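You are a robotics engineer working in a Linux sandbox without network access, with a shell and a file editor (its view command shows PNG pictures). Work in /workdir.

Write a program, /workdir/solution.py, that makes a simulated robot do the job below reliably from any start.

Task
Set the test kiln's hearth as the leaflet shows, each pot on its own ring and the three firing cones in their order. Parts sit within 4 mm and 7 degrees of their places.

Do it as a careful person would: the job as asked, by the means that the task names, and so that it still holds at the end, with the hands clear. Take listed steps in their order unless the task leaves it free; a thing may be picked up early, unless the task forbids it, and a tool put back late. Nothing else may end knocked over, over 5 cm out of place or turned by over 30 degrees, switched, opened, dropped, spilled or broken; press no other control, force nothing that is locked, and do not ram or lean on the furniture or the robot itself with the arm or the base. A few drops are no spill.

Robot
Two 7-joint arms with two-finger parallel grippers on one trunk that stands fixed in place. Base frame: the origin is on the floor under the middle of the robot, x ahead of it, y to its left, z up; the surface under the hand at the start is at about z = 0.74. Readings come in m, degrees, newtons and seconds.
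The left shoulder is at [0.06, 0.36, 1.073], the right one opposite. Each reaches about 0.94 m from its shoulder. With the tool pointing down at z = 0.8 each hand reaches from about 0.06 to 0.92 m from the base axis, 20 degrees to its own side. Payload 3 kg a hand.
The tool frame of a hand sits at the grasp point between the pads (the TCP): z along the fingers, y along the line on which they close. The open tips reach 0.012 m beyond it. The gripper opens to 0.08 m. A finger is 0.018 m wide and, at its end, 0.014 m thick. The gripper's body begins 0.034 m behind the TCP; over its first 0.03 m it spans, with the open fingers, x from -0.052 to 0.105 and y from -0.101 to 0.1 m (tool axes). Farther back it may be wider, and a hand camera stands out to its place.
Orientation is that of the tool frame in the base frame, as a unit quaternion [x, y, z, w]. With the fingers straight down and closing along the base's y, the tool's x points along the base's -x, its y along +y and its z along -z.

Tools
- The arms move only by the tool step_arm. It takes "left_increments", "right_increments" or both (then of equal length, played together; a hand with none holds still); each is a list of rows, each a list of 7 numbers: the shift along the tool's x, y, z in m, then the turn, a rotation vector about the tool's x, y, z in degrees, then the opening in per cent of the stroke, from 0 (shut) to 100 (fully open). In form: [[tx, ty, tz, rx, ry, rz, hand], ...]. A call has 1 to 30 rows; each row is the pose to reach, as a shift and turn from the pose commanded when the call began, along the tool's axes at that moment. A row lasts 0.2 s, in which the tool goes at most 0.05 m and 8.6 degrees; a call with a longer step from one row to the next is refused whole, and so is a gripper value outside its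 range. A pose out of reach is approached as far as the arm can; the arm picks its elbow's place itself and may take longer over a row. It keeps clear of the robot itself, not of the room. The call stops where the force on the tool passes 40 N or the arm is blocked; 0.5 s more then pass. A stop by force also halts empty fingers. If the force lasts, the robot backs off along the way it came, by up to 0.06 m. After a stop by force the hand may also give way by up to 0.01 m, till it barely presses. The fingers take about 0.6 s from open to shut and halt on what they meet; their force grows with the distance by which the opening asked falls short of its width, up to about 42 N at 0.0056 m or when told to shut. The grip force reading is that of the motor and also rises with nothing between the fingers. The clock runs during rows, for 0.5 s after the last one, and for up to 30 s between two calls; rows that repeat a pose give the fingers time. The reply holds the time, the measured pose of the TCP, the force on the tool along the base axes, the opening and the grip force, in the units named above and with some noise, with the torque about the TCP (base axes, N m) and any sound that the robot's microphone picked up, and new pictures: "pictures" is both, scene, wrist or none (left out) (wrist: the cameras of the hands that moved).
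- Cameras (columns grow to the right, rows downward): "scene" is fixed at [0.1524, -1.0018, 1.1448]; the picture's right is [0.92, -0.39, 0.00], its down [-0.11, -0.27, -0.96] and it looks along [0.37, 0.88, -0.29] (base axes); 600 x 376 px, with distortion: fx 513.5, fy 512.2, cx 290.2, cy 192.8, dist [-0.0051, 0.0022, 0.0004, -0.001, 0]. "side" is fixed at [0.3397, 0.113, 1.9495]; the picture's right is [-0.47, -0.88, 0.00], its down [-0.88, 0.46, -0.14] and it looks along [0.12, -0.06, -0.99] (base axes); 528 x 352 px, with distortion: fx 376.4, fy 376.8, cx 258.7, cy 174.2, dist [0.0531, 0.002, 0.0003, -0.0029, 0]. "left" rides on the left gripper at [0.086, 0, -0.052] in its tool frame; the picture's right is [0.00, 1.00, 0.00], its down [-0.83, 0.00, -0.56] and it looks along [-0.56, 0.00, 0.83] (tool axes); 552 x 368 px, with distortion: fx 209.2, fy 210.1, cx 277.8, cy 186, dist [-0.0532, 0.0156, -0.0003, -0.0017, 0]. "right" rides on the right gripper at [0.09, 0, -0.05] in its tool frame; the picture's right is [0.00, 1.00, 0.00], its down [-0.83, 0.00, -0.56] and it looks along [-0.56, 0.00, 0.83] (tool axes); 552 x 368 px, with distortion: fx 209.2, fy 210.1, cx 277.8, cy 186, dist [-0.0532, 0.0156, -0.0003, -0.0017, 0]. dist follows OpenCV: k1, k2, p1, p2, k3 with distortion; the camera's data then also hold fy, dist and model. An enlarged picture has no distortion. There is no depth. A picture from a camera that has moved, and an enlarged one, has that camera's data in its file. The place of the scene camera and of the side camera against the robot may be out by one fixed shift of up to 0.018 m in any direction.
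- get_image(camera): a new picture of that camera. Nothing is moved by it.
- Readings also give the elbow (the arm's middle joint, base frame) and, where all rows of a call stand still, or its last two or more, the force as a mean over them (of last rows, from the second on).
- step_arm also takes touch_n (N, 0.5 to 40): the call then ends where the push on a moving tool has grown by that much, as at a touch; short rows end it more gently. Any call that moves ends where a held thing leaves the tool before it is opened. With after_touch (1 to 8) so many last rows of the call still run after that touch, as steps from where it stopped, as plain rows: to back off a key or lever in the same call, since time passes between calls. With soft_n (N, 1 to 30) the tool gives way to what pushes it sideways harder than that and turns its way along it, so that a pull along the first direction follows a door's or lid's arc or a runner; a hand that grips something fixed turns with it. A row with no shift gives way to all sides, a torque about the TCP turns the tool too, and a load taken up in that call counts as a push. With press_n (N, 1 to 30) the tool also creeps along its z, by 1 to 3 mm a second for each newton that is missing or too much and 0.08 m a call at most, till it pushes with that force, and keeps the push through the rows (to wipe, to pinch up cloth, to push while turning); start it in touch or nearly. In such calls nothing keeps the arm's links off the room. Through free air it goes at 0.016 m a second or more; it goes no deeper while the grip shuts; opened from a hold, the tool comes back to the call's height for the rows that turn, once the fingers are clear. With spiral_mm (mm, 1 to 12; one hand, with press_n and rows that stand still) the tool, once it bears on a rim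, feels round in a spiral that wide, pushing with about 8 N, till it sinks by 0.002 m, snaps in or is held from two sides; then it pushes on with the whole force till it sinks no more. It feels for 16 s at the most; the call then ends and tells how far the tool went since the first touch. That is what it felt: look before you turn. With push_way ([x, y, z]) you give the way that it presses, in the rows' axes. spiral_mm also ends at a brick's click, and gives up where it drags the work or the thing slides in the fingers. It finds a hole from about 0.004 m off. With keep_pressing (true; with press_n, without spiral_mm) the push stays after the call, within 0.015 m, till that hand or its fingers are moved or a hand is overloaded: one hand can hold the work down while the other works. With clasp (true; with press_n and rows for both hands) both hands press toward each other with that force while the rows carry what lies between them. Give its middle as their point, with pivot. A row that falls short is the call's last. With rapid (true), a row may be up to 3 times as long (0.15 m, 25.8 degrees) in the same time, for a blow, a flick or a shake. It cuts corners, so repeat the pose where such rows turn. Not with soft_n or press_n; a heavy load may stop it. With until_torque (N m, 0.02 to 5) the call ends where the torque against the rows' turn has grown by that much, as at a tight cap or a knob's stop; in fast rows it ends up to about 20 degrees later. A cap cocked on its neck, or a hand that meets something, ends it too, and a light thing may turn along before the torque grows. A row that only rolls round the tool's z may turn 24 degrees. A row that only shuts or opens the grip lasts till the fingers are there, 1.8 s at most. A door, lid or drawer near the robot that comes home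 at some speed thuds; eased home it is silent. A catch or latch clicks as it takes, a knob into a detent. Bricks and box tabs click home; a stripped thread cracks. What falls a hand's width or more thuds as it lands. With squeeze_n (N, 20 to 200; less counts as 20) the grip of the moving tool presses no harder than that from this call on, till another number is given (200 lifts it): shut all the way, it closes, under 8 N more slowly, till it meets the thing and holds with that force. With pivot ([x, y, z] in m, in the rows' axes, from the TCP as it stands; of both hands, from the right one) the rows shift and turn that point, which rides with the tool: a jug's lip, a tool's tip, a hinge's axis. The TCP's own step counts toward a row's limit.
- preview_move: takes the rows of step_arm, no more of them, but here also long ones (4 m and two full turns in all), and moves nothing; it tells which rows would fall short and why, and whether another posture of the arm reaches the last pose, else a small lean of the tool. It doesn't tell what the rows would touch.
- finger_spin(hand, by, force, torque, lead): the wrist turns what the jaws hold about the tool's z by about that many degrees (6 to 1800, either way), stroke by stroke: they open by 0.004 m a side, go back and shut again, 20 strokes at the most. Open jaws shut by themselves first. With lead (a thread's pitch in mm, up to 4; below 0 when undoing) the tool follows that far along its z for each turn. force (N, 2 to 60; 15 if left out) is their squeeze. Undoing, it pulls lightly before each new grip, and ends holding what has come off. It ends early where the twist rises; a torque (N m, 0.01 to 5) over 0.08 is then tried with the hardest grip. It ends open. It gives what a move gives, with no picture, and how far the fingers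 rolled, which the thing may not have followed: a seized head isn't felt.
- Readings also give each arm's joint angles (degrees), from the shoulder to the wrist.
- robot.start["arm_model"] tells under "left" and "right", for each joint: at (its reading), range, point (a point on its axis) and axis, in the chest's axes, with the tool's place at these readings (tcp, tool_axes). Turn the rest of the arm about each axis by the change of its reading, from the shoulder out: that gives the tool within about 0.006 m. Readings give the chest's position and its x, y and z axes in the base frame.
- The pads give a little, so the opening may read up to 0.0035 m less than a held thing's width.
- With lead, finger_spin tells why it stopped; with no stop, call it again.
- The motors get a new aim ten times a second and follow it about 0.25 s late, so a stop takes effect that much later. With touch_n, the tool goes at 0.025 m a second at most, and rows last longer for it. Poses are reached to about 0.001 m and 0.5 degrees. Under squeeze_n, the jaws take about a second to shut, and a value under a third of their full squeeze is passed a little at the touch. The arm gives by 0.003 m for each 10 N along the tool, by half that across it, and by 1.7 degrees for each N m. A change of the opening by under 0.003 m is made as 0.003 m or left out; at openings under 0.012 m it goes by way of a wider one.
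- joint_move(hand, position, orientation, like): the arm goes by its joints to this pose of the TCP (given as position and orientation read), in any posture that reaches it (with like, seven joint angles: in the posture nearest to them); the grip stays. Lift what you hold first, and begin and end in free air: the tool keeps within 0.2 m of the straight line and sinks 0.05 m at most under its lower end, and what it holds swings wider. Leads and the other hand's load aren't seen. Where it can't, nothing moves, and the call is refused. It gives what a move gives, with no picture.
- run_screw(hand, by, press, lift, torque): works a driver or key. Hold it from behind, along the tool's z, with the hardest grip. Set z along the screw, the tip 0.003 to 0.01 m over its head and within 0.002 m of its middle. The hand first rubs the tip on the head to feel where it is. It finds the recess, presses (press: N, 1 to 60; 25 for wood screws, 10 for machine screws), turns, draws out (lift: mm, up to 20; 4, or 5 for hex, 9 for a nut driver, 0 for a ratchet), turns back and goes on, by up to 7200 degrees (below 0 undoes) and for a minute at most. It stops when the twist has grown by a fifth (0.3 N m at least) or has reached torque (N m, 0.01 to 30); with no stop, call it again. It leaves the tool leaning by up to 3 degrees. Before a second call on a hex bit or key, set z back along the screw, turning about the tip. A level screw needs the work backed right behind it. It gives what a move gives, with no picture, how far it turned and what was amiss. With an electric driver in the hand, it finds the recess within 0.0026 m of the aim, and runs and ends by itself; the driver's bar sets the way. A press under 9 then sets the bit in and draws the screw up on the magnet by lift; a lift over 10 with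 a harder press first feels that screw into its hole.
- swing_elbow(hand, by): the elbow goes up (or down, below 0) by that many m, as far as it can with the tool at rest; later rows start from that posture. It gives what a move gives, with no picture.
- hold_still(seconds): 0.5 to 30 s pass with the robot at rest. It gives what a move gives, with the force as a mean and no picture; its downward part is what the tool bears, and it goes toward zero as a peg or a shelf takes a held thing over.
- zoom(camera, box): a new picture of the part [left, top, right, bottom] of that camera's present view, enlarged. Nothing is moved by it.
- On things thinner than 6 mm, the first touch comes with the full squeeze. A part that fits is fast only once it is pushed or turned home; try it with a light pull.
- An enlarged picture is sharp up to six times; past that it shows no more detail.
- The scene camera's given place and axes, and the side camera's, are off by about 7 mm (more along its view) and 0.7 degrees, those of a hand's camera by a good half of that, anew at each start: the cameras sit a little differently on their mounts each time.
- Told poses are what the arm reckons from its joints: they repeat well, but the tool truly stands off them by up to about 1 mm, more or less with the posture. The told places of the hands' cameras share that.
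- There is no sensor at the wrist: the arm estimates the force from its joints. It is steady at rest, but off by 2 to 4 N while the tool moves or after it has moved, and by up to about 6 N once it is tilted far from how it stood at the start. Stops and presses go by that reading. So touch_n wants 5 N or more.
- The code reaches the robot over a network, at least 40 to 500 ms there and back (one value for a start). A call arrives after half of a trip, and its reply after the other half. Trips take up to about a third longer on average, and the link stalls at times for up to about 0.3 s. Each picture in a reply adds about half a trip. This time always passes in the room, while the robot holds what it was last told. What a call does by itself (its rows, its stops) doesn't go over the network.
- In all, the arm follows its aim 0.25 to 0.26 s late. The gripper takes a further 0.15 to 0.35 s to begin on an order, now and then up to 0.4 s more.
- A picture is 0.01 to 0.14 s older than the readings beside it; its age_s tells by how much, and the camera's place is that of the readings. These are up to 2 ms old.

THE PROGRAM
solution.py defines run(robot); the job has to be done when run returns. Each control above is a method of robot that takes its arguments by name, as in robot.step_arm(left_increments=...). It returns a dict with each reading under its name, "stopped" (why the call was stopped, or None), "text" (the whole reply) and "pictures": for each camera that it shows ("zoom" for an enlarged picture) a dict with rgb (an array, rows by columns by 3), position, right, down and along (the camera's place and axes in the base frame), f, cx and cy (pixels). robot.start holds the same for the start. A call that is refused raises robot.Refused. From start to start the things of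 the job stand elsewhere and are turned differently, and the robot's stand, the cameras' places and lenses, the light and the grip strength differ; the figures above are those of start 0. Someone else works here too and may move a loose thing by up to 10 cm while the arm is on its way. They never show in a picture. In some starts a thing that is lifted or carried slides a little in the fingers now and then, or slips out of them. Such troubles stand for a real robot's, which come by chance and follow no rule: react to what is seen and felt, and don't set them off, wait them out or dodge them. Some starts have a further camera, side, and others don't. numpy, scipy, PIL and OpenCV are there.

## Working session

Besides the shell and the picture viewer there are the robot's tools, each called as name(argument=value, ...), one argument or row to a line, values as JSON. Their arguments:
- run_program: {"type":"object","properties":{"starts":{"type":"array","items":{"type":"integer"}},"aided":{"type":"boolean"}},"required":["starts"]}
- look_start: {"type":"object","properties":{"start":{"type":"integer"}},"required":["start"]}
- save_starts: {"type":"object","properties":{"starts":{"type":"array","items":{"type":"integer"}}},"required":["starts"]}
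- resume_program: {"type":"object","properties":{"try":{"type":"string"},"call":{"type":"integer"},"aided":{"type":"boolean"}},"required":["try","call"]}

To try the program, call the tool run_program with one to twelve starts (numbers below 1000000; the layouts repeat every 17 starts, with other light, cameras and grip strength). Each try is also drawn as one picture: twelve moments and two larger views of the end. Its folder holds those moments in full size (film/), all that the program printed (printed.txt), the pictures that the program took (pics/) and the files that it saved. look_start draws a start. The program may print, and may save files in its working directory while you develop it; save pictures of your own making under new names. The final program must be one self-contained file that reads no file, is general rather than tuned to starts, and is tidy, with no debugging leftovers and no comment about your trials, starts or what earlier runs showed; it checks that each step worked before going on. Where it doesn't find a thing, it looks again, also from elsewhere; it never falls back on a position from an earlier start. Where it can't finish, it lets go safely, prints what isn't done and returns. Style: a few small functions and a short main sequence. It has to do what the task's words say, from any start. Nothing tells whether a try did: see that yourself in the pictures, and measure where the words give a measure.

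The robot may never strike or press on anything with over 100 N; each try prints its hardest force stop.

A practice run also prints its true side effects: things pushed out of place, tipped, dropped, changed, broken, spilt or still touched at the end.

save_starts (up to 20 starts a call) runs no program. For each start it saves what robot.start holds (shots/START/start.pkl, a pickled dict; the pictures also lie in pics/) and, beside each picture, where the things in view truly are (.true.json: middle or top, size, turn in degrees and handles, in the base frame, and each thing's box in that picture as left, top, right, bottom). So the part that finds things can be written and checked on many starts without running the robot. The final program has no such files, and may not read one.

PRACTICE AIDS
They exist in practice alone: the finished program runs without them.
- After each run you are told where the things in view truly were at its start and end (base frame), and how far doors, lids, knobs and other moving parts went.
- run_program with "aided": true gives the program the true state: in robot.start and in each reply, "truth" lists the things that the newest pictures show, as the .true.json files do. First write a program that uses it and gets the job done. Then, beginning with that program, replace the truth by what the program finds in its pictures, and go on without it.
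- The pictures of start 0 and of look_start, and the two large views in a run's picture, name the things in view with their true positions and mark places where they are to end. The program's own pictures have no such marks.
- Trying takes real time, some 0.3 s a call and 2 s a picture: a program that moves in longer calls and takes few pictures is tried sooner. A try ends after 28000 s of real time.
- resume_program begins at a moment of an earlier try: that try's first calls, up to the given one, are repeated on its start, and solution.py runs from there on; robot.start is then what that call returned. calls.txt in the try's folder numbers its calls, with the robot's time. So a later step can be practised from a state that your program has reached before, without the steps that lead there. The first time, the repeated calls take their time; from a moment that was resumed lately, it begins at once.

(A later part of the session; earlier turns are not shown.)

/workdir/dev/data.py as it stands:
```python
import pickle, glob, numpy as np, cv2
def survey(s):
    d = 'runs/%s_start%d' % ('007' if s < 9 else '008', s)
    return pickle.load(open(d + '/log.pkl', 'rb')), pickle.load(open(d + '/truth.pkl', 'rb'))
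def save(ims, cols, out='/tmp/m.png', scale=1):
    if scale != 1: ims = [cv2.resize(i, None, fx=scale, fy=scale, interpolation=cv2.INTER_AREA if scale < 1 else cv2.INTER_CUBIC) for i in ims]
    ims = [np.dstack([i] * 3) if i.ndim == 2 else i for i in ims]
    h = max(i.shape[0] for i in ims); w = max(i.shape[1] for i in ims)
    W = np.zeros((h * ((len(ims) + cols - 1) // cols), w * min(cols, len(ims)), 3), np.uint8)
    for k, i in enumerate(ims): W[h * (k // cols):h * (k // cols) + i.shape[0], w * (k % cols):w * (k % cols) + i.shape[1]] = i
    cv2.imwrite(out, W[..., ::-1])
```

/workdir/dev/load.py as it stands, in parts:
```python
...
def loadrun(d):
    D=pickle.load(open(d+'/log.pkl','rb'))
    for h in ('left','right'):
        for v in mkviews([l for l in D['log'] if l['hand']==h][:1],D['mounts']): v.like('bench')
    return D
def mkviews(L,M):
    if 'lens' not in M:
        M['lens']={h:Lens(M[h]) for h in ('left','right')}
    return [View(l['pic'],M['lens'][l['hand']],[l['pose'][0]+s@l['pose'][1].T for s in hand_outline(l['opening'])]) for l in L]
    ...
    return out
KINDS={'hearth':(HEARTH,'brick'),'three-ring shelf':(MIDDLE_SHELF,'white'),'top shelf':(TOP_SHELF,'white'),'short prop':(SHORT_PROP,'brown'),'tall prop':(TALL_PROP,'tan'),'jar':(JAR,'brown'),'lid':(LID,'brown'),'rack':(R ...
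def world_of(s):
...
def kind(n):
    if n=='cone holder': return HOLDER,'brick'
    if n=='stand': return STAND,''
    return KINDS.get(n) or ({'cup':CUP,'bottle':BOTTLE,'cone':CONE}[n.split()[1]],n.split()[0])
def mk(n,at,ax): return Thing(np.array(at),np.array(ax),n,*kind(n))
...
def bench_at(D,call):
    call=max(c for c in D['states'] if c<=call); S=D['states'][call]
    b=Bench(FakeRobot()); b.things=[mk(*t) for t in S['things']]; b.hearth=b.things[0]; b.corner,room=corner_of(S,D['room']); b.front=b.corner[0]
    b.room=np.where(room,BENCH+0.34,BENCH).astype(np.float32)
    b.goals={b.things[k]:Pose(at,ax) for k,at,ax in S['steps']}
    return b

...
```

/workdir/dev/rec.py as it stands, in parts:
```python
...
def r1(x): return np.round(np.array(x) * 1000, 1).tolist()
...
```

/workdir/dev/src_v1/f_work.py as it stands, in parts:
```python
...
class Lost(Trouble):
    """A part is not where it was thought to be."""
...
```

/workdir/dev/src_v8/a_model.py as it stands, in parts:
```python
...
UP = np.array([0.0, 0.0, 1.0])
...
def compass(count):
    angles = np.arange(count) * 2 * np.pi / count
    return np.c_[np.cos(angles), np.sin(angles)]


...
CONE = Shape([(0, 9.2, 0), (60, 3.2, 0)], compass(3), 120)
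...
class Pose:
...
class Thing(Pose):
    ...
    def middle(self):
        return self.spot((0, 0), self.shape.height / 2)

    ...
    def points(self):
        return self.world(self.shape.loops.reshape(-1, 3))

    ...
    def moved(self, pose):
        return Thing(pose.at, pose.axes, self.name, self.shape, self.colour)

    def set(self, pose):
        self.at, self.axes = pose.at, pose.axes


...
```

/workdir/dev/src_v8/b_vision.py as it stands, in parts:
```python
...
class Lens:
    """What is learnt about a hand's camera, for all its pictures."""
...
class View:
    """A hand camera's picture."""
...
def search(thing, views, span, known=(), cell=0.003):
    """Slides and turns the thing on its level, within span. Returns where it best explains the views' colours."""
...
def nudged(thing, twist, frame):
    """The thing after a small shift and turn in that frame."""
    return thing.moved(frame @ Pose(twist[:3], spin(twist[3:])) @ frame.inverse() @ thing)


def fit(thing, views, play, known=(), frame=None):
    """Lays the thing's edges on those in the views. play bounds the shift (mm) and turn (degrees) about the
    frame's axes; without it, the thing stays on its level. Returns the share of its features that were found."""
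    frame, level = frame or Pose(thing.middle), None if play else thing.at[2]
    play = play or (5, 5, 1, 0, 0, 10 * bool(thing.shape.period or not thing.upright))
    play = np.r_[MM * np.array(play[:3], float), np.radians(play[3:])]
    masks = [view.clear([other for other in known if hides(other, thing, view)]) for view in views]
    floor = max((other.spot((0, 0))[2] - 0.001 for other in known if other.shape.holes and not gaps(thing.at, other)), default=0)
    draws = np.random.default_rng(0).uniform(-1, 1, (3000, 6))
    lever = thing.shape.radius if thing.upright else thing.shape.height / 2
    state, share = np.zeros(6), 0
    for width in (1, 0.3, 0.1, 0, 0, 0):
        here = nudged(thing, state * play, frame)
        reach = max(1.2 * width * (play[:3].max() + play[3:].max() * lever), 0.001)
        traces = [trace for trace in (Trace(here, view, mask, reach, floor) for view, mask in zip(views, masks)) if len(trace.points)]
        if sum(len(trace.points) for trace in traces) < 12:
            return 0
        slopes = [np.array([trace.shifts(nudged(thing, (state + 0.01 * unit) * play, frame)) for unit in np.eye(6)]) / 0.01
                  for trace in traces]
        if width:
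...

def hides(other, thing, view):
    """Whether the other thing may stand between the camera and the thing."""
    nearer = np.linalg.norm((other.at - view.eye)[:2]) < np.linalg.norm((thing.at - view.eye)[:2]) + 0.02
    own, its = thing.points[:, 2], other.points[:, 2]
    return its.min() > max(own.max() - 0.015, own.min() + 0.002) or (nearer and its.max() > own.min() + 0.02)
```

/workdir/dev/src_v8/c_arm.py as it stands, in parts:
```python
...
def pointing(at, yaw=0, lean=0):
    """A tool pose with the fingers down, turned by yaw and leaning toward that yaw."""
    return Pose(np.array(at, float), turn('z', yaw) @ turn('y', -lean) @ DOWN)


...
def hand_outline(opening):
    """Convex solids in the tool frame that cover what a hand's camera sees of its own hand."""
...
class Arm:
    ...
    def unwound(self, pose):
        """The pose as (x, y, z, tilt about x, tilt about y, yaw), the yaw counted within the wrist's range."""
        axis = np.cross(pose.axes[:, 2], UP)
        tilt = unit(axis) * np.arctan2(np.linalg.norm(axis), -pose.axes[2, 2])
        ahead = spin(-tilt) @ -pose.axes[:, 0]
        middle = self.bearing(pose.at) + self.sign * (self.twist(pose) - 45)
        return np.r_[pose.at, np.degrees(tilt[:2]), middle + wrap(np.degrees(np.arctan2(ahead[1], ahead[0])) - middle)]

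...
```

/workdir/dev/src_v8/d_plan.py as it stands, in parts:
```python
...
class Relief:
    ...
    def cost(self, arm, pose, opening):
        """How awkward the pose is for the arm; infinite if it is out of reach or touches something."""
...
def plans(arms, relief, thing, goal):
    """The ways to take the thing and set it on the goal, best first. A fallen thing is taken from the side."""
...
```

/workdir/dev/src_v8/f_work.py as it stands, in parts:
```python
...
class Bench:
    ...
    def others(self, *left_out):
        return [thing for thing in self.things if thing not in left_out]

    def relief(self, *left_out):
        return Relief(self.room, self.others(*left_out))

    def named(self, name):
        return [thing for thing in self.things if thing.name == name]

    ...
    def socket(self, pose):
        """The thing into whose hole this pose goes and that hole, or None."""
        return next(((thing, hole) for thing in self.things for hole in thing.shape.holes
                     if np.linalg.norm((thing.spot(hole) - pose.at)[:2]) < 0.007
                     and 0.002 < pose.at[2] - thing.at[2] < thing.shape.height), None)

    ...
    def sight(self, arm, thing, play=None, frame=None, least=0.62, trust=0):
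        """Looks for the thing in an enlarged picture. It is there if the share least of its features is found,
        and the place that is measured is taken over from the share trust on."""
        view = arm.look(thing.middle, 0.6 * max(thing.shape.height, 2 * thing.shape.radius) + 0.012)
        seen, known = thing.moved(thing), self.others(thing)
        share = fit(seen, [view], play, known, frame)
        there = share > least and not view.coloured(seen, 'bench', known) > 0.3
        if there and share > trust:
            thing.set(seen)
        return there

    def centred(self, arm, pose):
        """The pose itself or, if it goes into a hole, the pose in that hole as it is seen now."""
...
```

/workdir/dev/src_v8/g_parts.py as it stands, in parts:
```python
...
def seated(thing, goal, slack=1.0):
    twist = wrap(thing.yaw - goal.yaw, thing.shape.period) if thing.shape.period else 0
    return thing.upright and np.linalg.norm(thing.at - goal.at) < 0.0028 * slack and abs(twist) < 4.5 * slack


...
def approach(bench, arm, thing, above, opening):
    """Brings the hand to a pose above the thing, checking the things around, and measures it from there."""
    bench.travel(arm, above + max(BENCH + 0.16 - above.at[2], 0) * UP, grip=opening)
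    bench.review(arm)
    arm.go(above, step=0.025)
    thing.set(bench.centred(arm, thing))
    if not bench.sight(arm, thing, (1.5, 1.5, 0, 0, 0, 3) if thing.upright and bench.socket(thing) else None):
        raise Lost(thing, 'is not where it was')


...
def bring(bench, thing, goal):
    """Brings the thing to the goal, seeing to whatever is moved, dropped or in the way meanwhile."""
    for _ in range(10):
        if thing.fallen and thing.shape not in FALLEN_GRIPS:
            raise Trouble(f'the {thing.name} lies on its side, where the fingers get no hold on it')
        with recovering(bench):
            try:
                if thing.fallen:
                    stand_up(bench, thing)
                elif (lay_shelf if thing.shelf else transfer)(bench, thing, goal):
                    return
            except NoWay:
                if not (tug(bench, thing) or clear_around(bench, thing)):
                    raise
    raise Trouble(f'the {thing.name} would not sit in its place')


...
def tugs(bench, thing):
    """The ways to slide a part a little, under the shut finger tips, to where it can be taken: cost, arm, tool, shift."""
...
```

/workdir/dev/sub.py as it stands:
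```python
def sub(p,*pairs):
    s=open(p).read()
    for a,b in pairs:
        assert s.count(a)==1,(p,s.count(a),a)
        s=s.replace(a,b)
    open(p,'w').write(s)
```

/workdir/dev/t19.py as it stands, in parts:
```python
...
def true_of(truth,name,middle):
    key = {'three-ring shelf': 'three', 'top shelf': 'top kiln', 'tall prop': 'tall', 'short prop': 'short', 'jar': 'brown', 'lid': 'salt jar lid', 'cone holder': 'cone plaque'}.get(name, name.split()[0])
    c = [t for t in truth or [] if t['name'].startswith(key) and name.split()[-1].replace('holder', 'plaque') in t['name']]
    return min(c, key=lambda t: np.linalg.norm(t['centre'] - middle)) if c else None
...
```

View /tmp/m1.png

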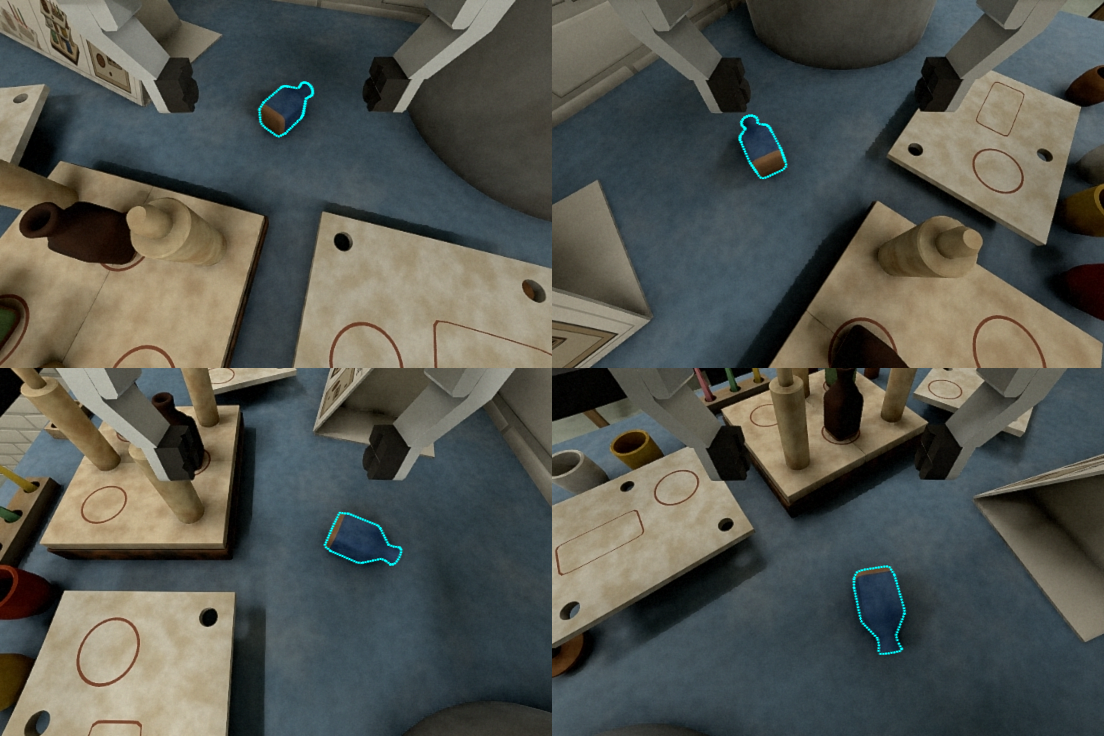

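View /tmp/m.png

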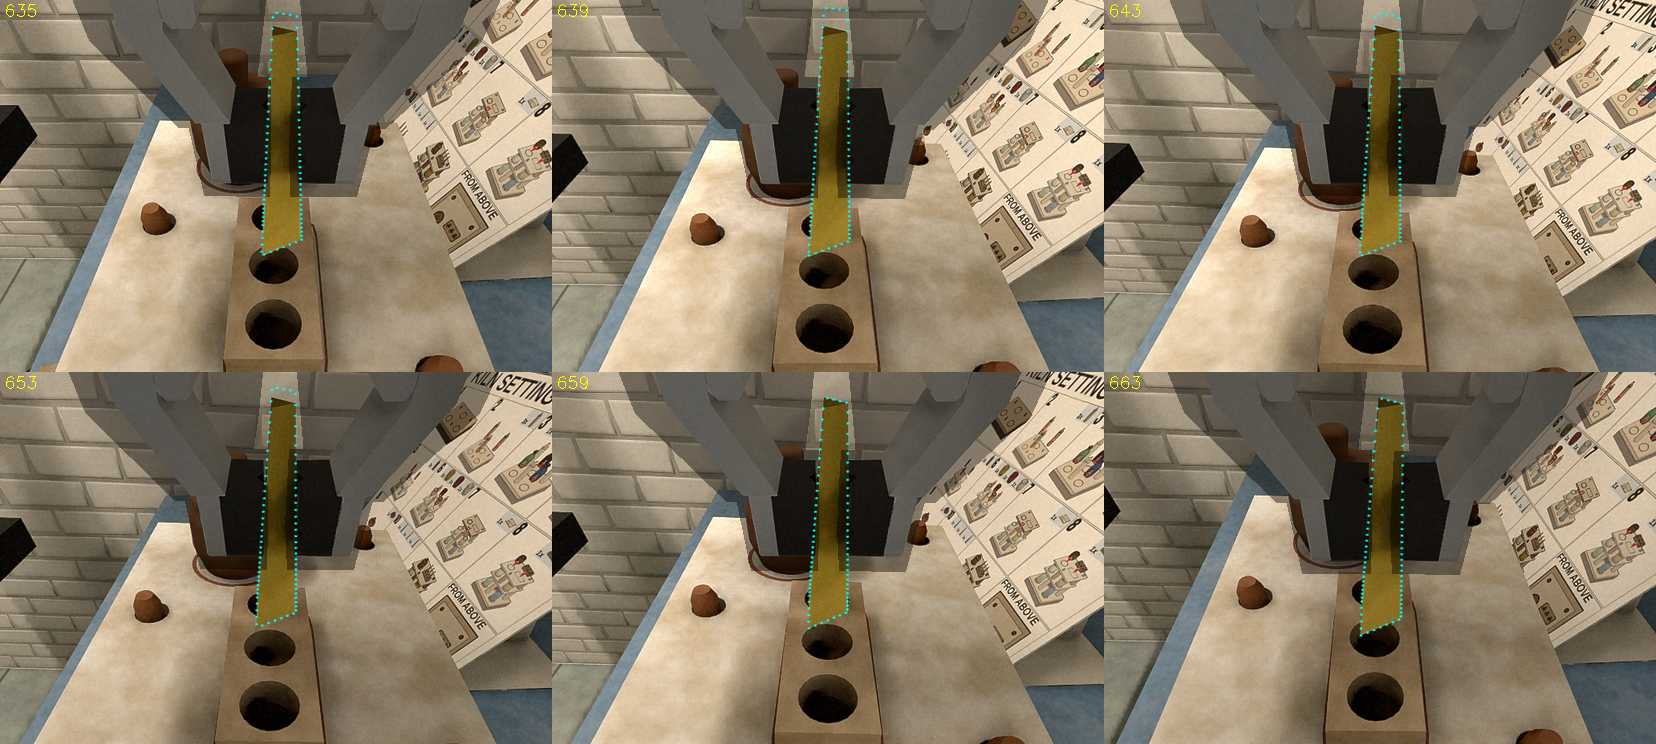

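```bash
cd /workdir/dev; export OMP_NUM_THREADS=1; cat > t29.py <<'E'
# collect the fits of cones from the logs
from load import *
C=[]
for d in sorted(glob.glob('/workdir/runs/03[3-8]_*')+glob.glob('/workdir/runs/04[056]_*')):
    try: D=loadrun(d)
    except Exception: continue
    for l in D['log']:
        for f in l.get('fits',[]):
            if f['name'].endswith(' cone'):
                v=mkviews([l],D['mounts'])[0]; C.append((d.split('/')[-1],l['call'],{k:l[k] for k in ('pic','hand','pose','opening')},v.lens.mount,v.lens.bench,f))
pickle.dump(C,open('/tmp/cones.pkl','wb')); print(len(C),sum(bool(c[5]['play'] and c[5]['play'][2]) for c in C))
E
python3 t29.py; ls -la /tmp/cones.pkl
cat > t30.py <<'E'
from load import *
import load
C=pickle.load(open('/tmp/cones.pkl','rb'))
def view(c):
    l=c[2]; return View(l['pic'],Lens(c[3],c[4]),[l['pose'][0]+s@l['pose'][1].T for s in hand_outline(l['opening'])])
def redo(c,start=None,play=None):
    f=c[5]; t=mk(f['name'],*f['before']); known=[mk(*k) for k in f['known']]
    if start: t.set(start)
    s=load.fit(t,[view(c)],play or f['play'],known,f['frame'] and Pose(*f['frame'])); return s,t
def tilt(t): return np.degrees(np.arccos(min(1,t.axes[2,2])))
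held=[c for c in C if c[5]['play'] and c[5]['play'][2]]; free=[c for c in C if not(c[5]['play'] and c[5]['play'][2])]
def rimmed(n):
    corners=3.2*compass(3); CONE.rims=[np.concatenate([np.linspace(a,b,n+2)[1:-1] for a,b in zip(corners,np.roll(corners,-1,0))])] if n else []
if __name__=='__main__':
    for n in (0,3,4):
        rimmed(n); print('rim',n)
        for c in held:
            if c[0]=='046_start7018' and 630<c[1]<668:
                s,t=redo(c); print('  ',c[1],'%.2f'%s,(1000*(t.at-c[5]['before'][0])).round(1),'%.1f'%tilt(t))
        R=[redo(c) for c in held]; S=np.array([r[0] for r in R]); M=np.array([1000*(r[1].at-c[5]['before'][0])@c[5]['frame'][1] for r,c in zip(R,held)])
        print('  held share pct',np.percentile(S,[2,5,10,25,50]).round(2),'moved median',np.median(M,0).round(2),'mad',np.median(abs(M-np.median(M,0)),0).round(2),'>2mm',(np.linalg.norm(M[:,:2],axis=1)>2).sum(),len(M))
        S=np.array([redo(c)[0] for c in free[::3]]); print('  free share pct',np.percentile(S,[2,5,10,25,50]).round(2),flush=True)
E
python3 t30.py
```

```text
727 195
-rw-r--r-- 1 agent agent 449152707 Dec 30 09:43 /tmp/cones.pkl
rim 0
   635 0.95 [ 0.2 -1.5  0.3] 4.8
   639 0.95 [-0.2 -0.3  0.6] 2.8
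   643 0.85 [ 0.1  1.1 -1.5] 0.9
   649 0.89 [-0.1  1.4 -1.1] 0.9
   653 0.90 [-0.5  1.7 -1.2] 2.8
   659 1.00 [-0.4  3.7 -2.3] 6.3
   663 1.00 [-0.  -1.2  0.4] 1.2
   667 1.00 [-0.1  0.4  0.1] 0.1
  held share pct [0.   0.   0.95 1.   1.  ] moved median [0.09 0.15 0.  ] mad [0.53 0.44 0.39] >2mm 12 195
  free share pct [0.93 0.97 1.   1.   1.  ]
rim 3
   635 1.00 [ 0.3  0.3 -1.4] 0.7
   639 0.96 [-0.1  1.4 -1. ] 1.8
   643 0.73 [ 0.1  1.  -1.4] 0.5
   649 0.75 [-0.1  0.8 -0.6] 0.4
   653 0.82 [-0.5  1.7 -1.2] 2.9
   659 0.87 [-0.5  2.2 -1.2] 2.7
   663 1.00 [-0.  -1.3  0.5] 1.4
   667 1.00 [-0.1  0.3  0.3] 0.3
  held share pct [0.81 0.94 0.96 1.   1.  ] moved median [0.14 0.16 0.04] mad [0.59 0.46 0.45] >2mm 14 195
  free share pct [0.93 0.95 0.96 0.98 1.  ]
rim 4
   635 1.00 [ 0.3  0.3 -1.4] 0.7
   639 0.91 [-0.2 -0.7  0.6] 5.1
   643 0.90 [ 0.3  2.  -1.9] 2.5
   649 0.75 [-0.1  0.8 -0.6] 0.7
   653 0.90 [-0.5  1.7 -1.2] 2.7
   659 0.78 [-0.5  1.6 -0.7] 0.7
   663 1.00 [-0.  -1.4  0.5] 1.4
   667 1.00 [-0.1  0.3  0.3] 0.4
  held share pct [0.74 0.91 0.96 0.98 1.  ] moved median [0.15 0.16 0.  ] mad [0.6  0.47 0.48] >2mm 16 195
  free share pct [0.9  0.93 0.95 0.98 1.  ]
```

```bash
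cd /workdir/dev; export OMP_NUM_THREADS=1; cat > t31.py <<'E'
from t30 import *
import inspect
SRC=open('/workdir/src/b_vision.py').read(); FIT=SRC[SRC.index('def fit('):SRC.index('def hides')]
def variant(*pairs):
    s=FIT
    for a,b in pairs: assert a in s,a; s=s.replace(a,b)
    exec(s,vars(load))
good=[c for c in held if c[5]['share']>0.97][::2]
def trial(name,twice=False):
    E=[];S=[]; rng=np.random.default_rng(1); t0=time.time()
    for c in good:
        f=c[5]; true=mk(f['name'],*f['after']); F=Pose(*f['frame'])
        for _ in range(2):
            start=nudged(true,np.r_[rng.normal(0,0.001),0,0,0,np.radians(rng.normal(0,3)),0],F)+rng.uniform(0,0.005)*UP
            s,t=redo(c,start)
            if twice: s,t=redo(c,t)
            E.append(1000*np.linalg.norm((t.at-true.at)[:2])); S.append(s)
    E,S=np.array(E),np.array(S); print(name,'err pct',np.percentile(E,[50,75,90,97]).round(2),'bad>1.2: %.2f'%(E>1.2).mean(),'bad&trusted %.2f'%((E>1.2)&(S>0.9)).mean(),'good&untrusted %.2f'%((E<1.2)&(S<=0.9)).mean(),'%.2fs'%((time.time()-t0)/len(E)),flush=True)
import time
if __name__=='__main__':
  for n in map(int,sys.argv[1:]):
    rimmed(n)
    variant(); trial('rim%d base'%n); trial('rim%d twice'%n,True)
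    variant(('(3000, 6)','(20000, 6)')); trial('rim%d 20k'%n)
    variant(('(1, 0.3, 0.1, 0, 0, 0)','(1, 0.5, 0.25, 0.1, 0, 0, 0)')); trial('rim%d 4 stages'%n)
    variant(('(1, 0.3, 0.1, 0, 0, 0)','(1, 0.5, 0.25, 0.1, 0, 0, 0)'),('(3000, 6)','(12000, 6)')); trial('rim%d 4 stages 12k'%n)
E
python3 t31.py 0 > /tmp/a.txt & python3 t31.py 3 > /tmp/b.txt; wait; cat /tmp/a.txt /tmp/b.txt
```

```text
rim0 base err pct [0.13 0.25 0.53 1.02] bad>1.2: 0.02 bad&trusted 0.02 good&untrusted 0.00 0.02s
rim0 twice err pct [0.11 0.21 0.37 0.58] bad>1.2: 0.01 bad&trusted 0.01 good&untrusted 0.00 0.04s
rim0 20k err pct [0.13 0.23 0.48 0.93] bad>1.2: 0.02 bad&trusted 0.02 good&untrusted 0.00 0.04s
rim0 4 stages err pct [0.12 0.23 0.47 0.71] bad>1.2: 0.01 bad&trusted 0.01 good&untrusted 0.00 0.02s
rim0 4 stages 12k err pct [0.14 0.24 0.53 1.11] bad>1.2: 0.03 bad&trusted 0.03 good&untrusted 0.00 0.04s
rim3 base err pct [0.15 0.23 0.45 1.89] bad>1.2: 0.04 bad&trusted 0.02 good&untrusted 0.01 0.02s
rim3 twice err pct [0.14 0.24 0.31 0.73] bad>1.2: 0.02 bad&trusted 0.01 good&untrusted 0.00 0.04s
rim3 20k err pct [0.15 0.24 0.63 1.91] bad>1.2: 0.05 bad&trusted 0.03 good&untrusted 0.01 0.05s
rim3 4 stages err pct [0.15 0.22 0.41 1.21] bad>1.2: 0.04 bad&trusted 0.02 good&untrusted 0.00 0.02s
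rim3 4 stages 12k err pct [0.15 0.22 0.36 0.87] bad>1.2: 0.02 bad&trusted 0.02 good&untrusted 0.00 0.04s
```

```bash
cd /workdir/dev; export OMP_NUM_THREADS=1; cat > t32.py <<'E'
from t31 import *
import t31
series=[c for c in held if c[0]=='046_start7018' and 630<c[1]<662]
def multi(drops):
    def f(c,start=None):
        s0=start or mk(c[5]['name'],*c[5]['before'])
        return max((REDO(c,Pose(s0.at,s0.axes)+-d*UP) for d in drops),key=lambda r:round(r[0],2))
    return f
REDO=redo
for n in (0,3):
  rimmed(n)
  for name,pairs in (('base',()),('4st',(('(1, 0.3, 0.1, 0, 0, 0)','(1, 0.5, 0.25, 0.1, 0, 0, 0)'),))):
    variant(*pairs)
    for drops in ((0,),(0,0.003),(0,0.002,0.004)):
        g=multi(drops); print('rim',n,name,drops,' '.join('%.2f'%g(c)[0] for c in series),(1000*(g(series[0])[1].at-series[0][5]['before'][0])).round(1),end=' | '); t31.redo=g; trial('')
E
python3 t32.py
```

```text
rim 0 base (0,) 0.95 0.95 0.85 0.89 0.90 1.00 [ 0.2 -1.5  0.3] |  err pct [0.13 0.25 0.53 1.02] bad>1.2: 0.02 bad&trusted 0.02 good&untrusted 0.00 0.02s
rim 0 base (0, 0.003) 1.00 0.98 1.00 1.00 1.00 1.00 [ 0.3  0.3 -1.4] |  err pct [0.13 0.25 0.48 1.17] bad>1.2: 0.03 bad&trusted 0.03 good&untrusted 0.00 0.03s
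rim 0 base (0, 0.002, 0.004) 1.00 1.00 0.98 1.00 1.00 1.00 [ 0.3  0.2 -1.3] |  err pct [0.13 0.24 0.48 0.93] bad>1.2: 0.02 bad&trusted 0.02 good&untrusted 0.00 0.05s
rim 0 4st (0,) 1.00 0.94 0.85 0.89 0.90 1.00 [ 0.3  0.2 -1.2] |  err pct [0.12 0.23 0.47 0.71] bad>1.2: 0.01 bad&trusted 0.01 good&untrusted 0.00 0.02s
rim 0 4st (0, 0.003) 1.00 0.98 0.98 1.00 1.00 1.00 [ 0.3  0.2 -1.2] |  err pct [0.12 0.22 0.46 0.66] bad>1.2: 0.01 bad&trusted 0.01 good&untrusted 0.00 0.04s
rim 0 4st (0, 0.002, 0.004) 1.00 0.98 1.00 1.00 1.00 1.00 [ 0.3  0.2 -1.2] |  err pct [0.12 0.23 0.46 0.66] bad>1.2: 0.01 bad&trusted 0.01 good&untrusted 0.00 0.06s
rim 3 base (0,) 1.00 0.96 0.73 0.75 0.82 0.87 [ 0.3  0.3 -1.4] |  err pct [0.15 0.23 0.45 1.89] bad>1.2: 0.04 bad&trusted 0.02 good&untrusted 0.01 0.02s
rim 3 base (0, 0.003) 1.00 0.98 0.85 0.75 1.00 1.00 [ 0.3  0.3 -1.4] |  err pct [0.14 0.21 0.37 0.92] bad>1.2: 0.03 bad&trusted 0.03 good&untrusted 0.00 0.04s
rim 3 base (0, 0.002, 0.004) 1.00 1.00 1.00 1.00 0.92 0.87 [ 0.3  0.3 -1.4] |  err pct [0.14 0.21 0.37 0.88] bad>1.2: 0.02 bad&trusted 0.02 good&untrusted 0.00 0.07s
rim 3 4st (0,) 1.00 0.91 0.98 0.86 0.90 0.76 [ 0.3  0.3 -1.4] |  err pct [0.15 0.22 0.41 1.21] bad>1.2: 0.04 bad&trusted 0.02 good&untrusted 0.00 0.02s
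rim 3 4st (0, 0.003) 1.00 0.98 0.98 0.86 1.00 1.00 [ 0.3  0.3 -1.4] |  err pct [0.14 0.2  0.34 0.72] bad>1.2: 0.02 bad&trusted 0.02 good&untrusted 0.00 0.05s
rim 3 4st (0, 0.002, 0.004) 1.00 0.98 1.00 0.98 1.00 0.76 [ 0.3  0.3 -1.4] |  err pct [0.14 0.21 0.34 0.87] bad>1.2: 0.03 bad&trusted 0.03 good&untrusted 0.00 0.07s
```

```bash
cd /workdir/dev; export OMP_NUM_THREADS=1; rm /tmp/cones.pkl; cat > t33.py <<'E'
# old and new fit against the truth, on logged single pictures
from load import *
import load
SRC=open('/workdir/dev/src_v8/b_vision.py').read(); FIT=SRC[SRC.index('def fit('):SRC.index('def hides')]
exec(FIT.replace('def fit(','def fit_old('),vars(load)); exec(FIT.replace('def fit(','def fit_new(').replace('(1, 0.3, 0.1, 0, 0, 0)','(1, 0.5, 0.25, 0.1, 0, 0, 0)'),vars(load))
def true_of(truth,name,middle):
    key = {'three-ring shelf': 'three', 'top shelf': 'top kiln', 'tall prop': 'tall', 'short prop': 'short', 'jar': 'brown', 'lid': 'salt jar lid', 'cone holder': 'cone plaque'}.get(name, name.split()[0])
    c = [t for t in truth or [] if t['name'].startswith(key) and name.split()[-1].replace('holder', 'plaque') in t['name']]
    return min(c, key=lambda t: np.linalg.norm(t['centre'] - middle)) if c else None
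R=[]
for d in sorted(sum((glob.glob('/workdir/runs/'+p+'*') for p in sys.argv[2:]),[])):
    try: D=loadrun(d)
    except Exception: continue
    for l in D['log']:
        for f in l.get('fits',[]):
            V=mkviews([l],D['mounts']); known=[mk(*k) for k in f['known']]; F=f['frame'] and Pose(*f['frame']); held=bool(f['play'] and tuple(f['play'][:5])==(6,2,8,2,8))
            row=[d.split('/')[-1],l['call'],f['name'],held]; tr=true_of(l['truth'],f['name'],mk(f['name'],*f['before']).middle)
            for fn,drop in ((load.fit_old,0),(load.fit_new,0),(load.fit_new,0.003))[:2+held]:
                t=mk(f['name'],*f['before']); t.set(t+-drop*UP); s=fn(t,V,f['play'],known,F); row.append((s,t.at,tr and 1000*(t.middle-tr['centre'])))
            R.append(row)
pickle.dump(R,open(sys.argv[1],'wb'))
E
python3 t33.py /tmp/r1.pkl 036 040 045 & python3 t33.py /tmp/r2.pkl 035 038 046; wait; cat > /tmp/t34.py <<'E'
import pickle,numpy as np
np.set_printoptions(suppress=True,precision=2)
R=pickle.load(open('/tmp/r1.pkl','rb'))+pickle.load(open('/tmp/r2.pkl','rb'))
for held in (False,True):
    Q=[r for r in R if r[3]==held and r[4][0]>0.62]; print('held',held,len(Q))
    for k in (4,5):
        E=np.array([np.linalg.norm(r[k][2][:2]) for r in Q if r[k][2] is not None and np.linalg.norm(r[4][2])<8]); S=np.array([r[k][0] for r in Q])
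        print('  err',np.percentile(E,[50,90,99]),'share',np.percentile(S,[1,5,25]),(S<0.62).sum())
    for r in Q:
        if np.linalg.norm(r[4][1]-r[5][1])>0.0015 and max(r[4][0],r[5][0])>0.9*held: print('    differ',r[:3],'%.2f %.2f'%(r[4][0],r[5][0]),1000*(r[5][1]-r[4][1]),r[4][2],r[5][2])
for r in R:
    if r[3] and r[6][0]>r[5][0]+0.025 and r[6][0]>0.9: print('lower wins',r[:3],'%.2f %.2f'%(r[5][0],r[6][0]),1000*(r[6][1]-r[5][1]),r[5][2],r[6][2])
print('rescued',[(r[:3],round(r[4][0],2),round(r[5][0],2)) for r in R if not r[3] and r[4][0]<0.62<r[5][0]])
E
python3 /tmp/t34.py | cut -c1-190
```

```text
held False 3473
  err [0.83 1.56 2.34] share [0.83 0.92 0.97] 0
  err [0.83 1.56 2.29] share [0.83 0.92 0.97] 0
    differ ['036_start315', 465, 'jar'] 0.77 0.96 [-3.43  1.27  0.  ] [ 2.71 -1.01  0.02] [-0.72  0.26  0.02]
    differ ['035_start306', 430, 'lid'] 0.79 0.89 [0.07 1.86 0.  ] [ 0.12 -0.23  0.01] [0.18 1.63 0.01]
held True 936
  err [0.84 1.72 3.38] share [0.79 0.86 0.97] 0
  err [0.83 1.72 2.83] share [0.8  0.87 0.97] 0
    differ ['036_start311', 484, 'yellow cone'] 1.00 0.97 [ 0.2  -3.28 -0.01] None None
    differ ['046_start615', 493, 'green cone'] 0.97 0.97 [-0.01  1.54  0.37] None None
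    differ ['046_start7018', 635, 'yellow cone'] 0.95 1.00 [ 0.05  1.63 -1.54] None None
lower wins ['036_start311', 484, 'yellow cone'] 0.97 1.00 [-0.2   3.23 -0.07] None None
lower wins ['036_start316', 467, 'pink cone'] 0.97 1.00 [ 0.01 -0.13 -0.13] None None
lower wins ['036_start320', 474, 'jar'] 0.96 0.99 [ 0.    0.01 -0.  ] [-0.13  0.29 -0.73] [-0.13  0.29 -0.73]
lower wins ['040_start404', 176, 'blue bottle'] 0.95 0.97 [ 0.03  0.02 -0.  ] [-0.93 -0.95 -0.53] [-0.96 -0.97 -0.53]
lower wins ['045_start608', 549, 'green cone'] 0.93 1.00 [-0.11 -0.54 -1.98] None None
lower wins ['045_start611', 137, 'green bottle'] 0.97 1.00 [0.   0.04 0.01] None None
lower wins ['035_start304', 422, 'jar'] 0.95 0.99 [ 0.01  0.03 -0.09] [ 0.5  -0.06  0.86] [0.52 0.01 0.78]
lower wins ['046_start614', 482, 'pink cone'] 0.94 0.97 [-0.26  0.14 -0.22] None None
lower wins ['046_start615', 469, 'yellow cone'] 0.97 1.00 [ 0.   -0.06 -0.09] None None
lower wins ['046_start7018', 639, 'yellow cone'] 0.94 0.98 [ 0.29  3.08 -2.48] None None
lower wins ['046_start7018', 643, 'yellow cone'] 0.85 0.98 [-0.02  1.08 -0.79] None None
lower wins ['046_start7018', 649, 'yellow cone'] 0.89 1.00 [ 0.09  1.87 -1.25] None None
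lower wins ['046_start7018', 653, 'yellow cone'] 0.90 1.00 [ 0.06  1.52 -1.07] None None
rescued []
```

```bash
cd /workdir/dev; export OMP_NUM_THREADS=1; python3 - <<'E'
from sub import sub
sub('/workdir/src/b_vision.py',("(1, 0.3, 0.1, 0, 0, 0)","(1, 0.5, 0.25, 0.1, 0, 0, 0)"))
sub('/workdir/src/f_work.py',
("""        seen, known = thing.moved(thing), self.others(thing)
        share = fit(seen, [view], play, known, frame)
""","""        seen, slid, known = thing.moved(thing), thing.moved(thing + -0.003 * UP), self.others(thing)
        share = fit(seen, [view], play, known, frame)
        if thing is arm.load and (better := fit(slid, [view], play, known, frame)) > share + 0.025:
            seen, share = slid, better
"""))
sub('/workdir/src/g_parts.py',
("""    thing.set(bench.centred(arm, thing))
    if not bench.sight(arm, thing, (1.5, 1.5, 0, 0, 0, 3) if thing.upright and bench.socket(thing) else None):
        raise Lost(thing, 'is not where it was')
""","""    for pose in (bench.centred(arm, thing.moved(thing)), thing.moved(thing)):
        thing.set(pose)
        if bench.sight(arm, thing, (1.5, 1.5, 0, 0, 0, 3) if thing.upright and bench.socket(thing) else None):
            return
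    raise Lost(thing, 'is not where it was')
"""),
("""    for _ in range(10):
        if thing.fallen and""","""    for attempt in range(10):
        if attempt > 2 and seated(thing, goal, 1.25):
            return
        if thing.fallen and"""))
E
grep -n "def socket" -A6 ../src/f_work.py; cat > /tmp/t28.py <<'E'
import sys; sys.path.insert(0,'/workdir/dev')
from load import *
D=loadrun('/workdir/runs/046_start7023'); b=bench_at(D,160); t,=b.named('blue bottle'); t.set(Pose(*pickle.load(open('/tmp/bb.pkl','rb'))))
rel=b.relief(t); arm=b.arms[1]; top=np.r_[t.middle[:2],t.points[:,2].max()]
for lean in (15,20,25,30,35,40):
    T=[(round(rel.cost(arm,pointing(top,yaw,lean)@Pose(-0.012*UP),0),1),yaw) for yaw in range(0,360,5)]
    print(lean,[x for x in T if x[0]<np.inf])
    T=[(round(rel.cost(arm,pointing(top,yaw,-lean)@Pose(-0.012*UP),0),1),yaw) for yaw in range(0,360,5)]
    print(-lean,[x for x in T if x[0]<np.inf])
print({tuple((1000*w[3][:2]).round()) for w in tugs(b,t)})
for dx,dy in ((-.02,0),(-.04,0),(-.06,0),(-.02,-.02),(0,-.04),(-.02,-.04),(0,-.06)):
    e=t.moved(t+(dx,dy,0)); P=plans(b.arms,rel,e,e); print(dx,dy,[(round(p.cost,1),p.grip.tips,arm.unwound(e@p.pick)[3:].round()) for p in P[:2]])
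E
python3 /tmp/t28.py | sed 's/np.float64//g'
```

```text
28:    def socket(self, pose):
29-        """The thing into whose hole this pose goes and that hole, or None."""
30-        return next(((thing, hole) for thing in self.things for hole in thing.shape.holes
31-                     if np.linalg.norm((thing.spot(hole) - pose.at)[:2]) < 0.007
32-                     and 0.002 < pose.at[2] - thing.at[2] < thing.shape.height), None)
33-
34-    def park(self):
15 []
-15 []
20 [((7.3), 5), ((7.2), 10), ((5.2), 15), ((5.2), 20), ((4.3), 25), ((4.4), 30), ((4.6), 35)]
-20 [((7.8), 185), ((8.0), 190), ((6.2), 195), ((6.4), 200)]
25 [((6.2), 30), ((4.4), 35), ((4.7), 40), ((5.0), 45)]
-25 []
30 [((5.5), 35), ((3.8), 40), ((4.2), 45)]
-30 []
35 [((4.9), 35), ((3.2), 40), ((5.6), 45)]
-35 []
40 []
-40 []
{((-81.0), (40.0)), ((-75.0), (-50.0)), ((-26.0), (-54.0)), ((-33.0), (-22.0)), ((-54.0), (26.0)), ((-40.0), (-3.0)), ((-50.0), (-33.0)), ((-90.0), (-6.0)), ((-60.0), (-4.0)), ((-40.0), (-81.0)), ((-50.0), (75.0))}
-0.02 0 []
-0.04 0 [((20.1), 0.02, array([ -4.,  -7., 154.])), ((21.0), 0.059, array([ 10., -14., -27.]))]
-0.06 0 [((13.4), 0.02, array([  0.,  -0., 154.])), ((14.0), 0.059, array([ 13.,  -7., -26.]))]
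-0.02 -0.02 []
0 -0.04 []
-0.02 -0.04 []
0 -0.06 []
```

```bash
cd /workdir/dev; export OMP_NUM_THREADS=1; cat t11.py; grep -h -B0 -A2 "held thing left" ../runs/0[234]*/trace.txt | grep -v "^--" | grep "STOP\|-> look_for" | python3 -c "
import sys,re,numpy as np
p=None
for l in sys.stdin:
    if 'STOP' in l: p=np.array(eval(re.search(r'\[.*?\]',l)[0]))
    elif p is not None:
        m=re.search(r'look_for (.*) middle \[(.*?)\] tilt (\d+)',l); q=np.array(m[2].split(),float); print('%s %d/%s'%(m[1].replace(' ','_'),1000*np.linalg.norm((q-p)[:2]),m[3]),end=' '); p=None
"
```

```text
from fake import *
seed=int(sys.argv[1]); rng=np.random.default_rng(seed); L={k:small(d) for k,d in layouts().items()}
for n in range(int(sys.argv[2])):
    k=rng.choice(list(L)); b=bench_at(L[k],0); parts=list(b.goals)
    i=rng.choice([0,1,2,0,1,2,7,8,9,7,8,9,3,10,11,12,15]); t=parts[i]
    for e in parts[:i]: e.set(b.goals[e])
    if not plans(b.arms,b.relief(t),t,b.goals[t]): continue
    at=t.at.copy()
    for _ in range(50):
        a=rng.uniform(0,360); R=turn('z',a); d=-R[:,0]*rng.uniform(0.02,0.06)+R[:,1]*rng.normal(0,0.015)
        t.set(Pose(at+d,R)@t.shape.tilted({CUP:76,JAR:83}.get(t.shape,90)))
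        if not collides(b,t): break
    else: continue
    LINE.clear(); t0=time.time(); m=t.middle.copy(); P=Pose(t.at,t.axes)
    try: bring(b,t,b.goals[t]); res='ok'
    except Trouble as e: res='FAIL'; pickle.dump((k,i,P.at,P.axes),open('/tmp/fail_%d_%d.pkl'%(seed,n),'wb'))
    print(seed,n,'L%d'%k,t.name,np.round(m[:2],2),res,LINE,round(time.time()-t0),flush=True)Traceback (most recent call last):
  File "<string>", line 7, in <module>
    m=re.search(r'look_for (.*) middle \[(.*?)\] tilt (\d+)',l); q=np.array(m[2].split(),float); print('%s %d/%s'%(m[1].replace(' ','_'),1000*np.linalg.norm((q-p)[:2]),m[3]),end=' '); p=None
                                                                   ~~~~~~~~^^^^^^^^^^^^^^^^^^^^
ValueError: could not convert string to float: '0.779]'
```

```bash
cd /workdir/dev; export OMP_NUM_THREADS=1; cat > slips.py <<'E'
import re,glob,numpy as np
for f in sorted(glob.glob('/workdir/runs/0[2-9]*/trace.txt')):
    p=None
    for l in open(f):
        if 'held thing left' in l and 'cone' not in last: p=np.array(eval(re.search(r'\[.*?\]',l)[0]))
        if ' bring ' in l: last=l
        m=re.search(r'-> look_for (.*?) middle \[(.*?)\] tilt (\d+)',l)
        if m and p is not None:
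            q=np.array(m[2].split(),float); print('%s %d/%s'%(m[1].split()[0][:5]+m[1].split()[-1][:1],1000*np.linalg.norm((q-p)[:2]),m[3]),end=' | '); p=None
E
python3 slips.py; echo
python3 - <<'E'
from sub import sub
sub('/workdir/dev/t11.py',("[0,1,2,0,1,2,7,8,9,7,8,9,3,10,11,12,15]","[0,1,2,0,1,2,3,4,5,3,4,5,7,8,9,10,11,12]"),("rng.uniform(0.02,0.06)","rng.uniform(0.02,0.07)"))
E
rm -f /tmp/fail_*; timeout 560 python3 t11.py 1 400 > /tmp/a.txt & timeout 560 python3 t11.py 2 400 > /tmp/b.txt; wait; cat /tmp/a.txt /tmp/b.txt | wc -l; grep -h FAIL /tmp/a.txt /tmp/b.txt | cut -c1-200
```

```text
65
1 14 L6 green bottle [ 0.86 -0.35] FAIL ['lid ->0 (0.81 -0.52) c2'] 1
1 23 L6 green bottle [ 0.88 -0.37] FAIL ['lid ->0 (0.79 -0.56) c2'] 3
2 0 L13 tall prop [0.69 0.13] FAIL [] 0
2 13 L15 tall prop [0.79 0.04] FAIL [] 2
2 14 L15 tall prop [0.8  0.09] FAIL ['tall prop ->0 (0.80 0.24) c2'] 5
2 20 L0 tall prop [0.46 0.01] FAIL ['cone holder ->0 (0.39 0.50) c4'] 3
2 23 L10 blue bottle [ 0.54 -0.15] FAIL [] 0
2 36 L11 blue bottle [ 0.9  -0.22] FAIL ['jar ->0 (0.78 -0.47) c4'] 8
2 39 L5 tall prop [0.58 0.09] FAIL ['tall prop ->0 (0.56 0.25) c0', 'short prop ->0 (0.42 0.09) c0'] 2Traceback (most recent call last):
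  File "/workdir/dev/slips.py", line 9, in <module>
    q=np.array(m[2].split(),float); print('%s %d/%s'%(m[1].split()[0][:5]+m[1].split()[-1][:1],1000*np.linalg.norm((q-p)[:2]),m[3]),end=' | '); p=None
ValueError: could not convert string to float: '0.779]'
```

```bash
cd /workdir/dev; export OMP_NUM_THREADS=1; sed -i 's/middle \\\[(\.\*?)\\\] tilt/middle \\[([^\\]]*)\\] tilt/' slips.py; python3 slips.py; echo; awk '{print $NF}' /tmp/a.txt /tmp/b.txt | sort -n | tail -12 | paste -s; cat t12.py | head -40
```

```text
whitec 52/74 | greenb 58/90 | redc 1/0 | tallp 2/0 | shortp 76/90 | yelloc 57/90 | tallp 3/0 | greenb 55/90 | whitec 98/180 | jarj 54/90 | jarj 37/85 | greenc 12/90 | greenb 62/63 | shortp 0/0 | tallp 2/0 | redc 1/0 | redc 51/75 | tallp 2/0 | tallp 12/0 | tallp 0/0 | blueb 83/90 | whitec 1/0 | whitec 46/75 | blueb 53/90 | 
40	41	44	44	46	47	47	48	48	49	50	53
from fake import *
L={k:small(d) for k,d in layouts().items()}
def plot(b,t,extra=None,size=0.22,px=330):
    im=np.full((px,px,3),200,np.uint8); c=t.middle[:2]
    f=lambda P:(px/2-(P[:,:2]-c)[:,::-1]*px/2/size).round().astype(np.int32)
    g=c+(px/2-np.dstack(np.indices((px,px))))*size/(px/2)
    ij=np.clip(np.rint((g-CORNER)/CELL),0,np.array(CELLS)-1).astype(int)
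    im[b.room[ij[...,0],ij[...,1]]>0.9]=(90,90,90); im[g[...,0]<b.front]=(255,255,255)
    for o in sorted(b.things,key=lambda o:o.points[:,2].max()):
        h=cv2.convexHull(f(o.points))
        if o.shelf: cv2.polylines(im,[h],True,(255,0,0),1)
        else: cv2.fillConvexPoly(im,h,(0,0,255) if o is t else (120,160,190) if o.shape.flat else (60,120,60)); cv2.polylines(im,[h],True,(0,0,0),1)
    if extra is not None:
        for p in f(extra): cv2.circle(im,tuple(p),1,(255,0,255),-1)
    return im
def case(s):
    k,i,at,ax=pickle.load(open('/tmp/fail_%s.pkl'%s,'rb')); b=bench_at(L[k],0); parts=list(b.goals); t=parts[i]
    for e in parts[:i]: e.set(b.goals[e])
    t.set(Pose(at,ax)); return b,t
if __name__=='__main__':
    ims=[]
    for s in sys.argv[1:]:
        b,t=case(s); im=plot(b,t); cv2.putText(im,s+' '+t.name,(4,14),0,0.45,(0,0,0),1); cv2.rectangle(im,(0,0),(329,329),(0,0,0)); ims.append(im)
    while len(ims)%5: ims.append(ims[0]*0)
    cv2.imwrite('/tmp/m.png',np.vstack([np.hstack(ims[i:i+5]) for i in range(0,len(ims),5)]))
```

```bash
cd /workdir/dev; export OMP_NUM_THREADS=1; sed -i 's/b\.front/b.corner[0]/' t12.py fake.py; sed -i "s/^L={k:small(d) for k,d in layouts().items()}/L=pickle.load(open('\/workdir\/dev\/L.pkl','rb'))/" t12.py; cp /tmp/L.pkl L.pkl; sed -i "s/L={k:small(d) for k,d in layouts().items()}/L=pickle.load(open('\/workdir\/dev\/L.pkl','rb'))/" t11.py; python3 t12.py $(ls /tmp/fail_* | sed 's/.*fail_//;s/.pkl//'); grep -h " [2-5][0-9]$" /tmp/a.txt /tmp/b.txt | cut -c1-220 | head
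```

```text
1 1 L0 tall prop [0.51 0.39] ok ['tall prop ->88 (0.43 0.43) c6', 'tall prop ->0 (0.44 0.44) c2'] 53
1 2 L7 black bottle [ 0.63 -0.34] ok ['black bottle ->0 (0.65 -0.39) c8'] 21
1 7 L10 tall prop [0.48 0.42] ok ['tall prop ->88 (0.51 0.58) c8', 'tall prop ->0 (0.50 0.57) c2'] 46
1 9 L3 tall prop [0.73 0.32] ok ['tall prop ->88 (0.71 0.33) c13', 'tall prop ->0 (0.65 0.30) c6'] 44
1 10 L11 tall prop [0.56 0.04] ok ['tall prop ->88 (0.74 0.43) c8', 'tall prop ->0 (0.73 0.49) c6'] 50
1 12 L3 tall prop [0.72 0.33] ok ['tall prop ->88 (0.71 0.33) c11', 'tall prop ->0 (0.65 0.30) c6'] 49
1 15 L0 tall prop [0.75 0.05] ok ['tug tall prop c10 [-11.  16.]', 'tall prop ->88 (0.72 0.51) c11', 'tall prop ->0 (0.74 0.50) c5'] 44
1 21 L6 black bottle [ 0.86 -0.52] ok ['tug black bottle c7 [-59. -12.]', 'black bottle ->8 (0.78 -0.60) c8'] 20
1 22 L12 tall prop [0.5  0.07] ok ['tall prop ->88 (0.70 0.43) c7', 'tall prop ->0 (0.70 0.42) c3'] 47
1 24 L8 short prop [0.59 0.19] ok ['short prop ->88 (0.69 0.41) c8', 'short prop ->0 (0.68 0.40) c4'] 48
```

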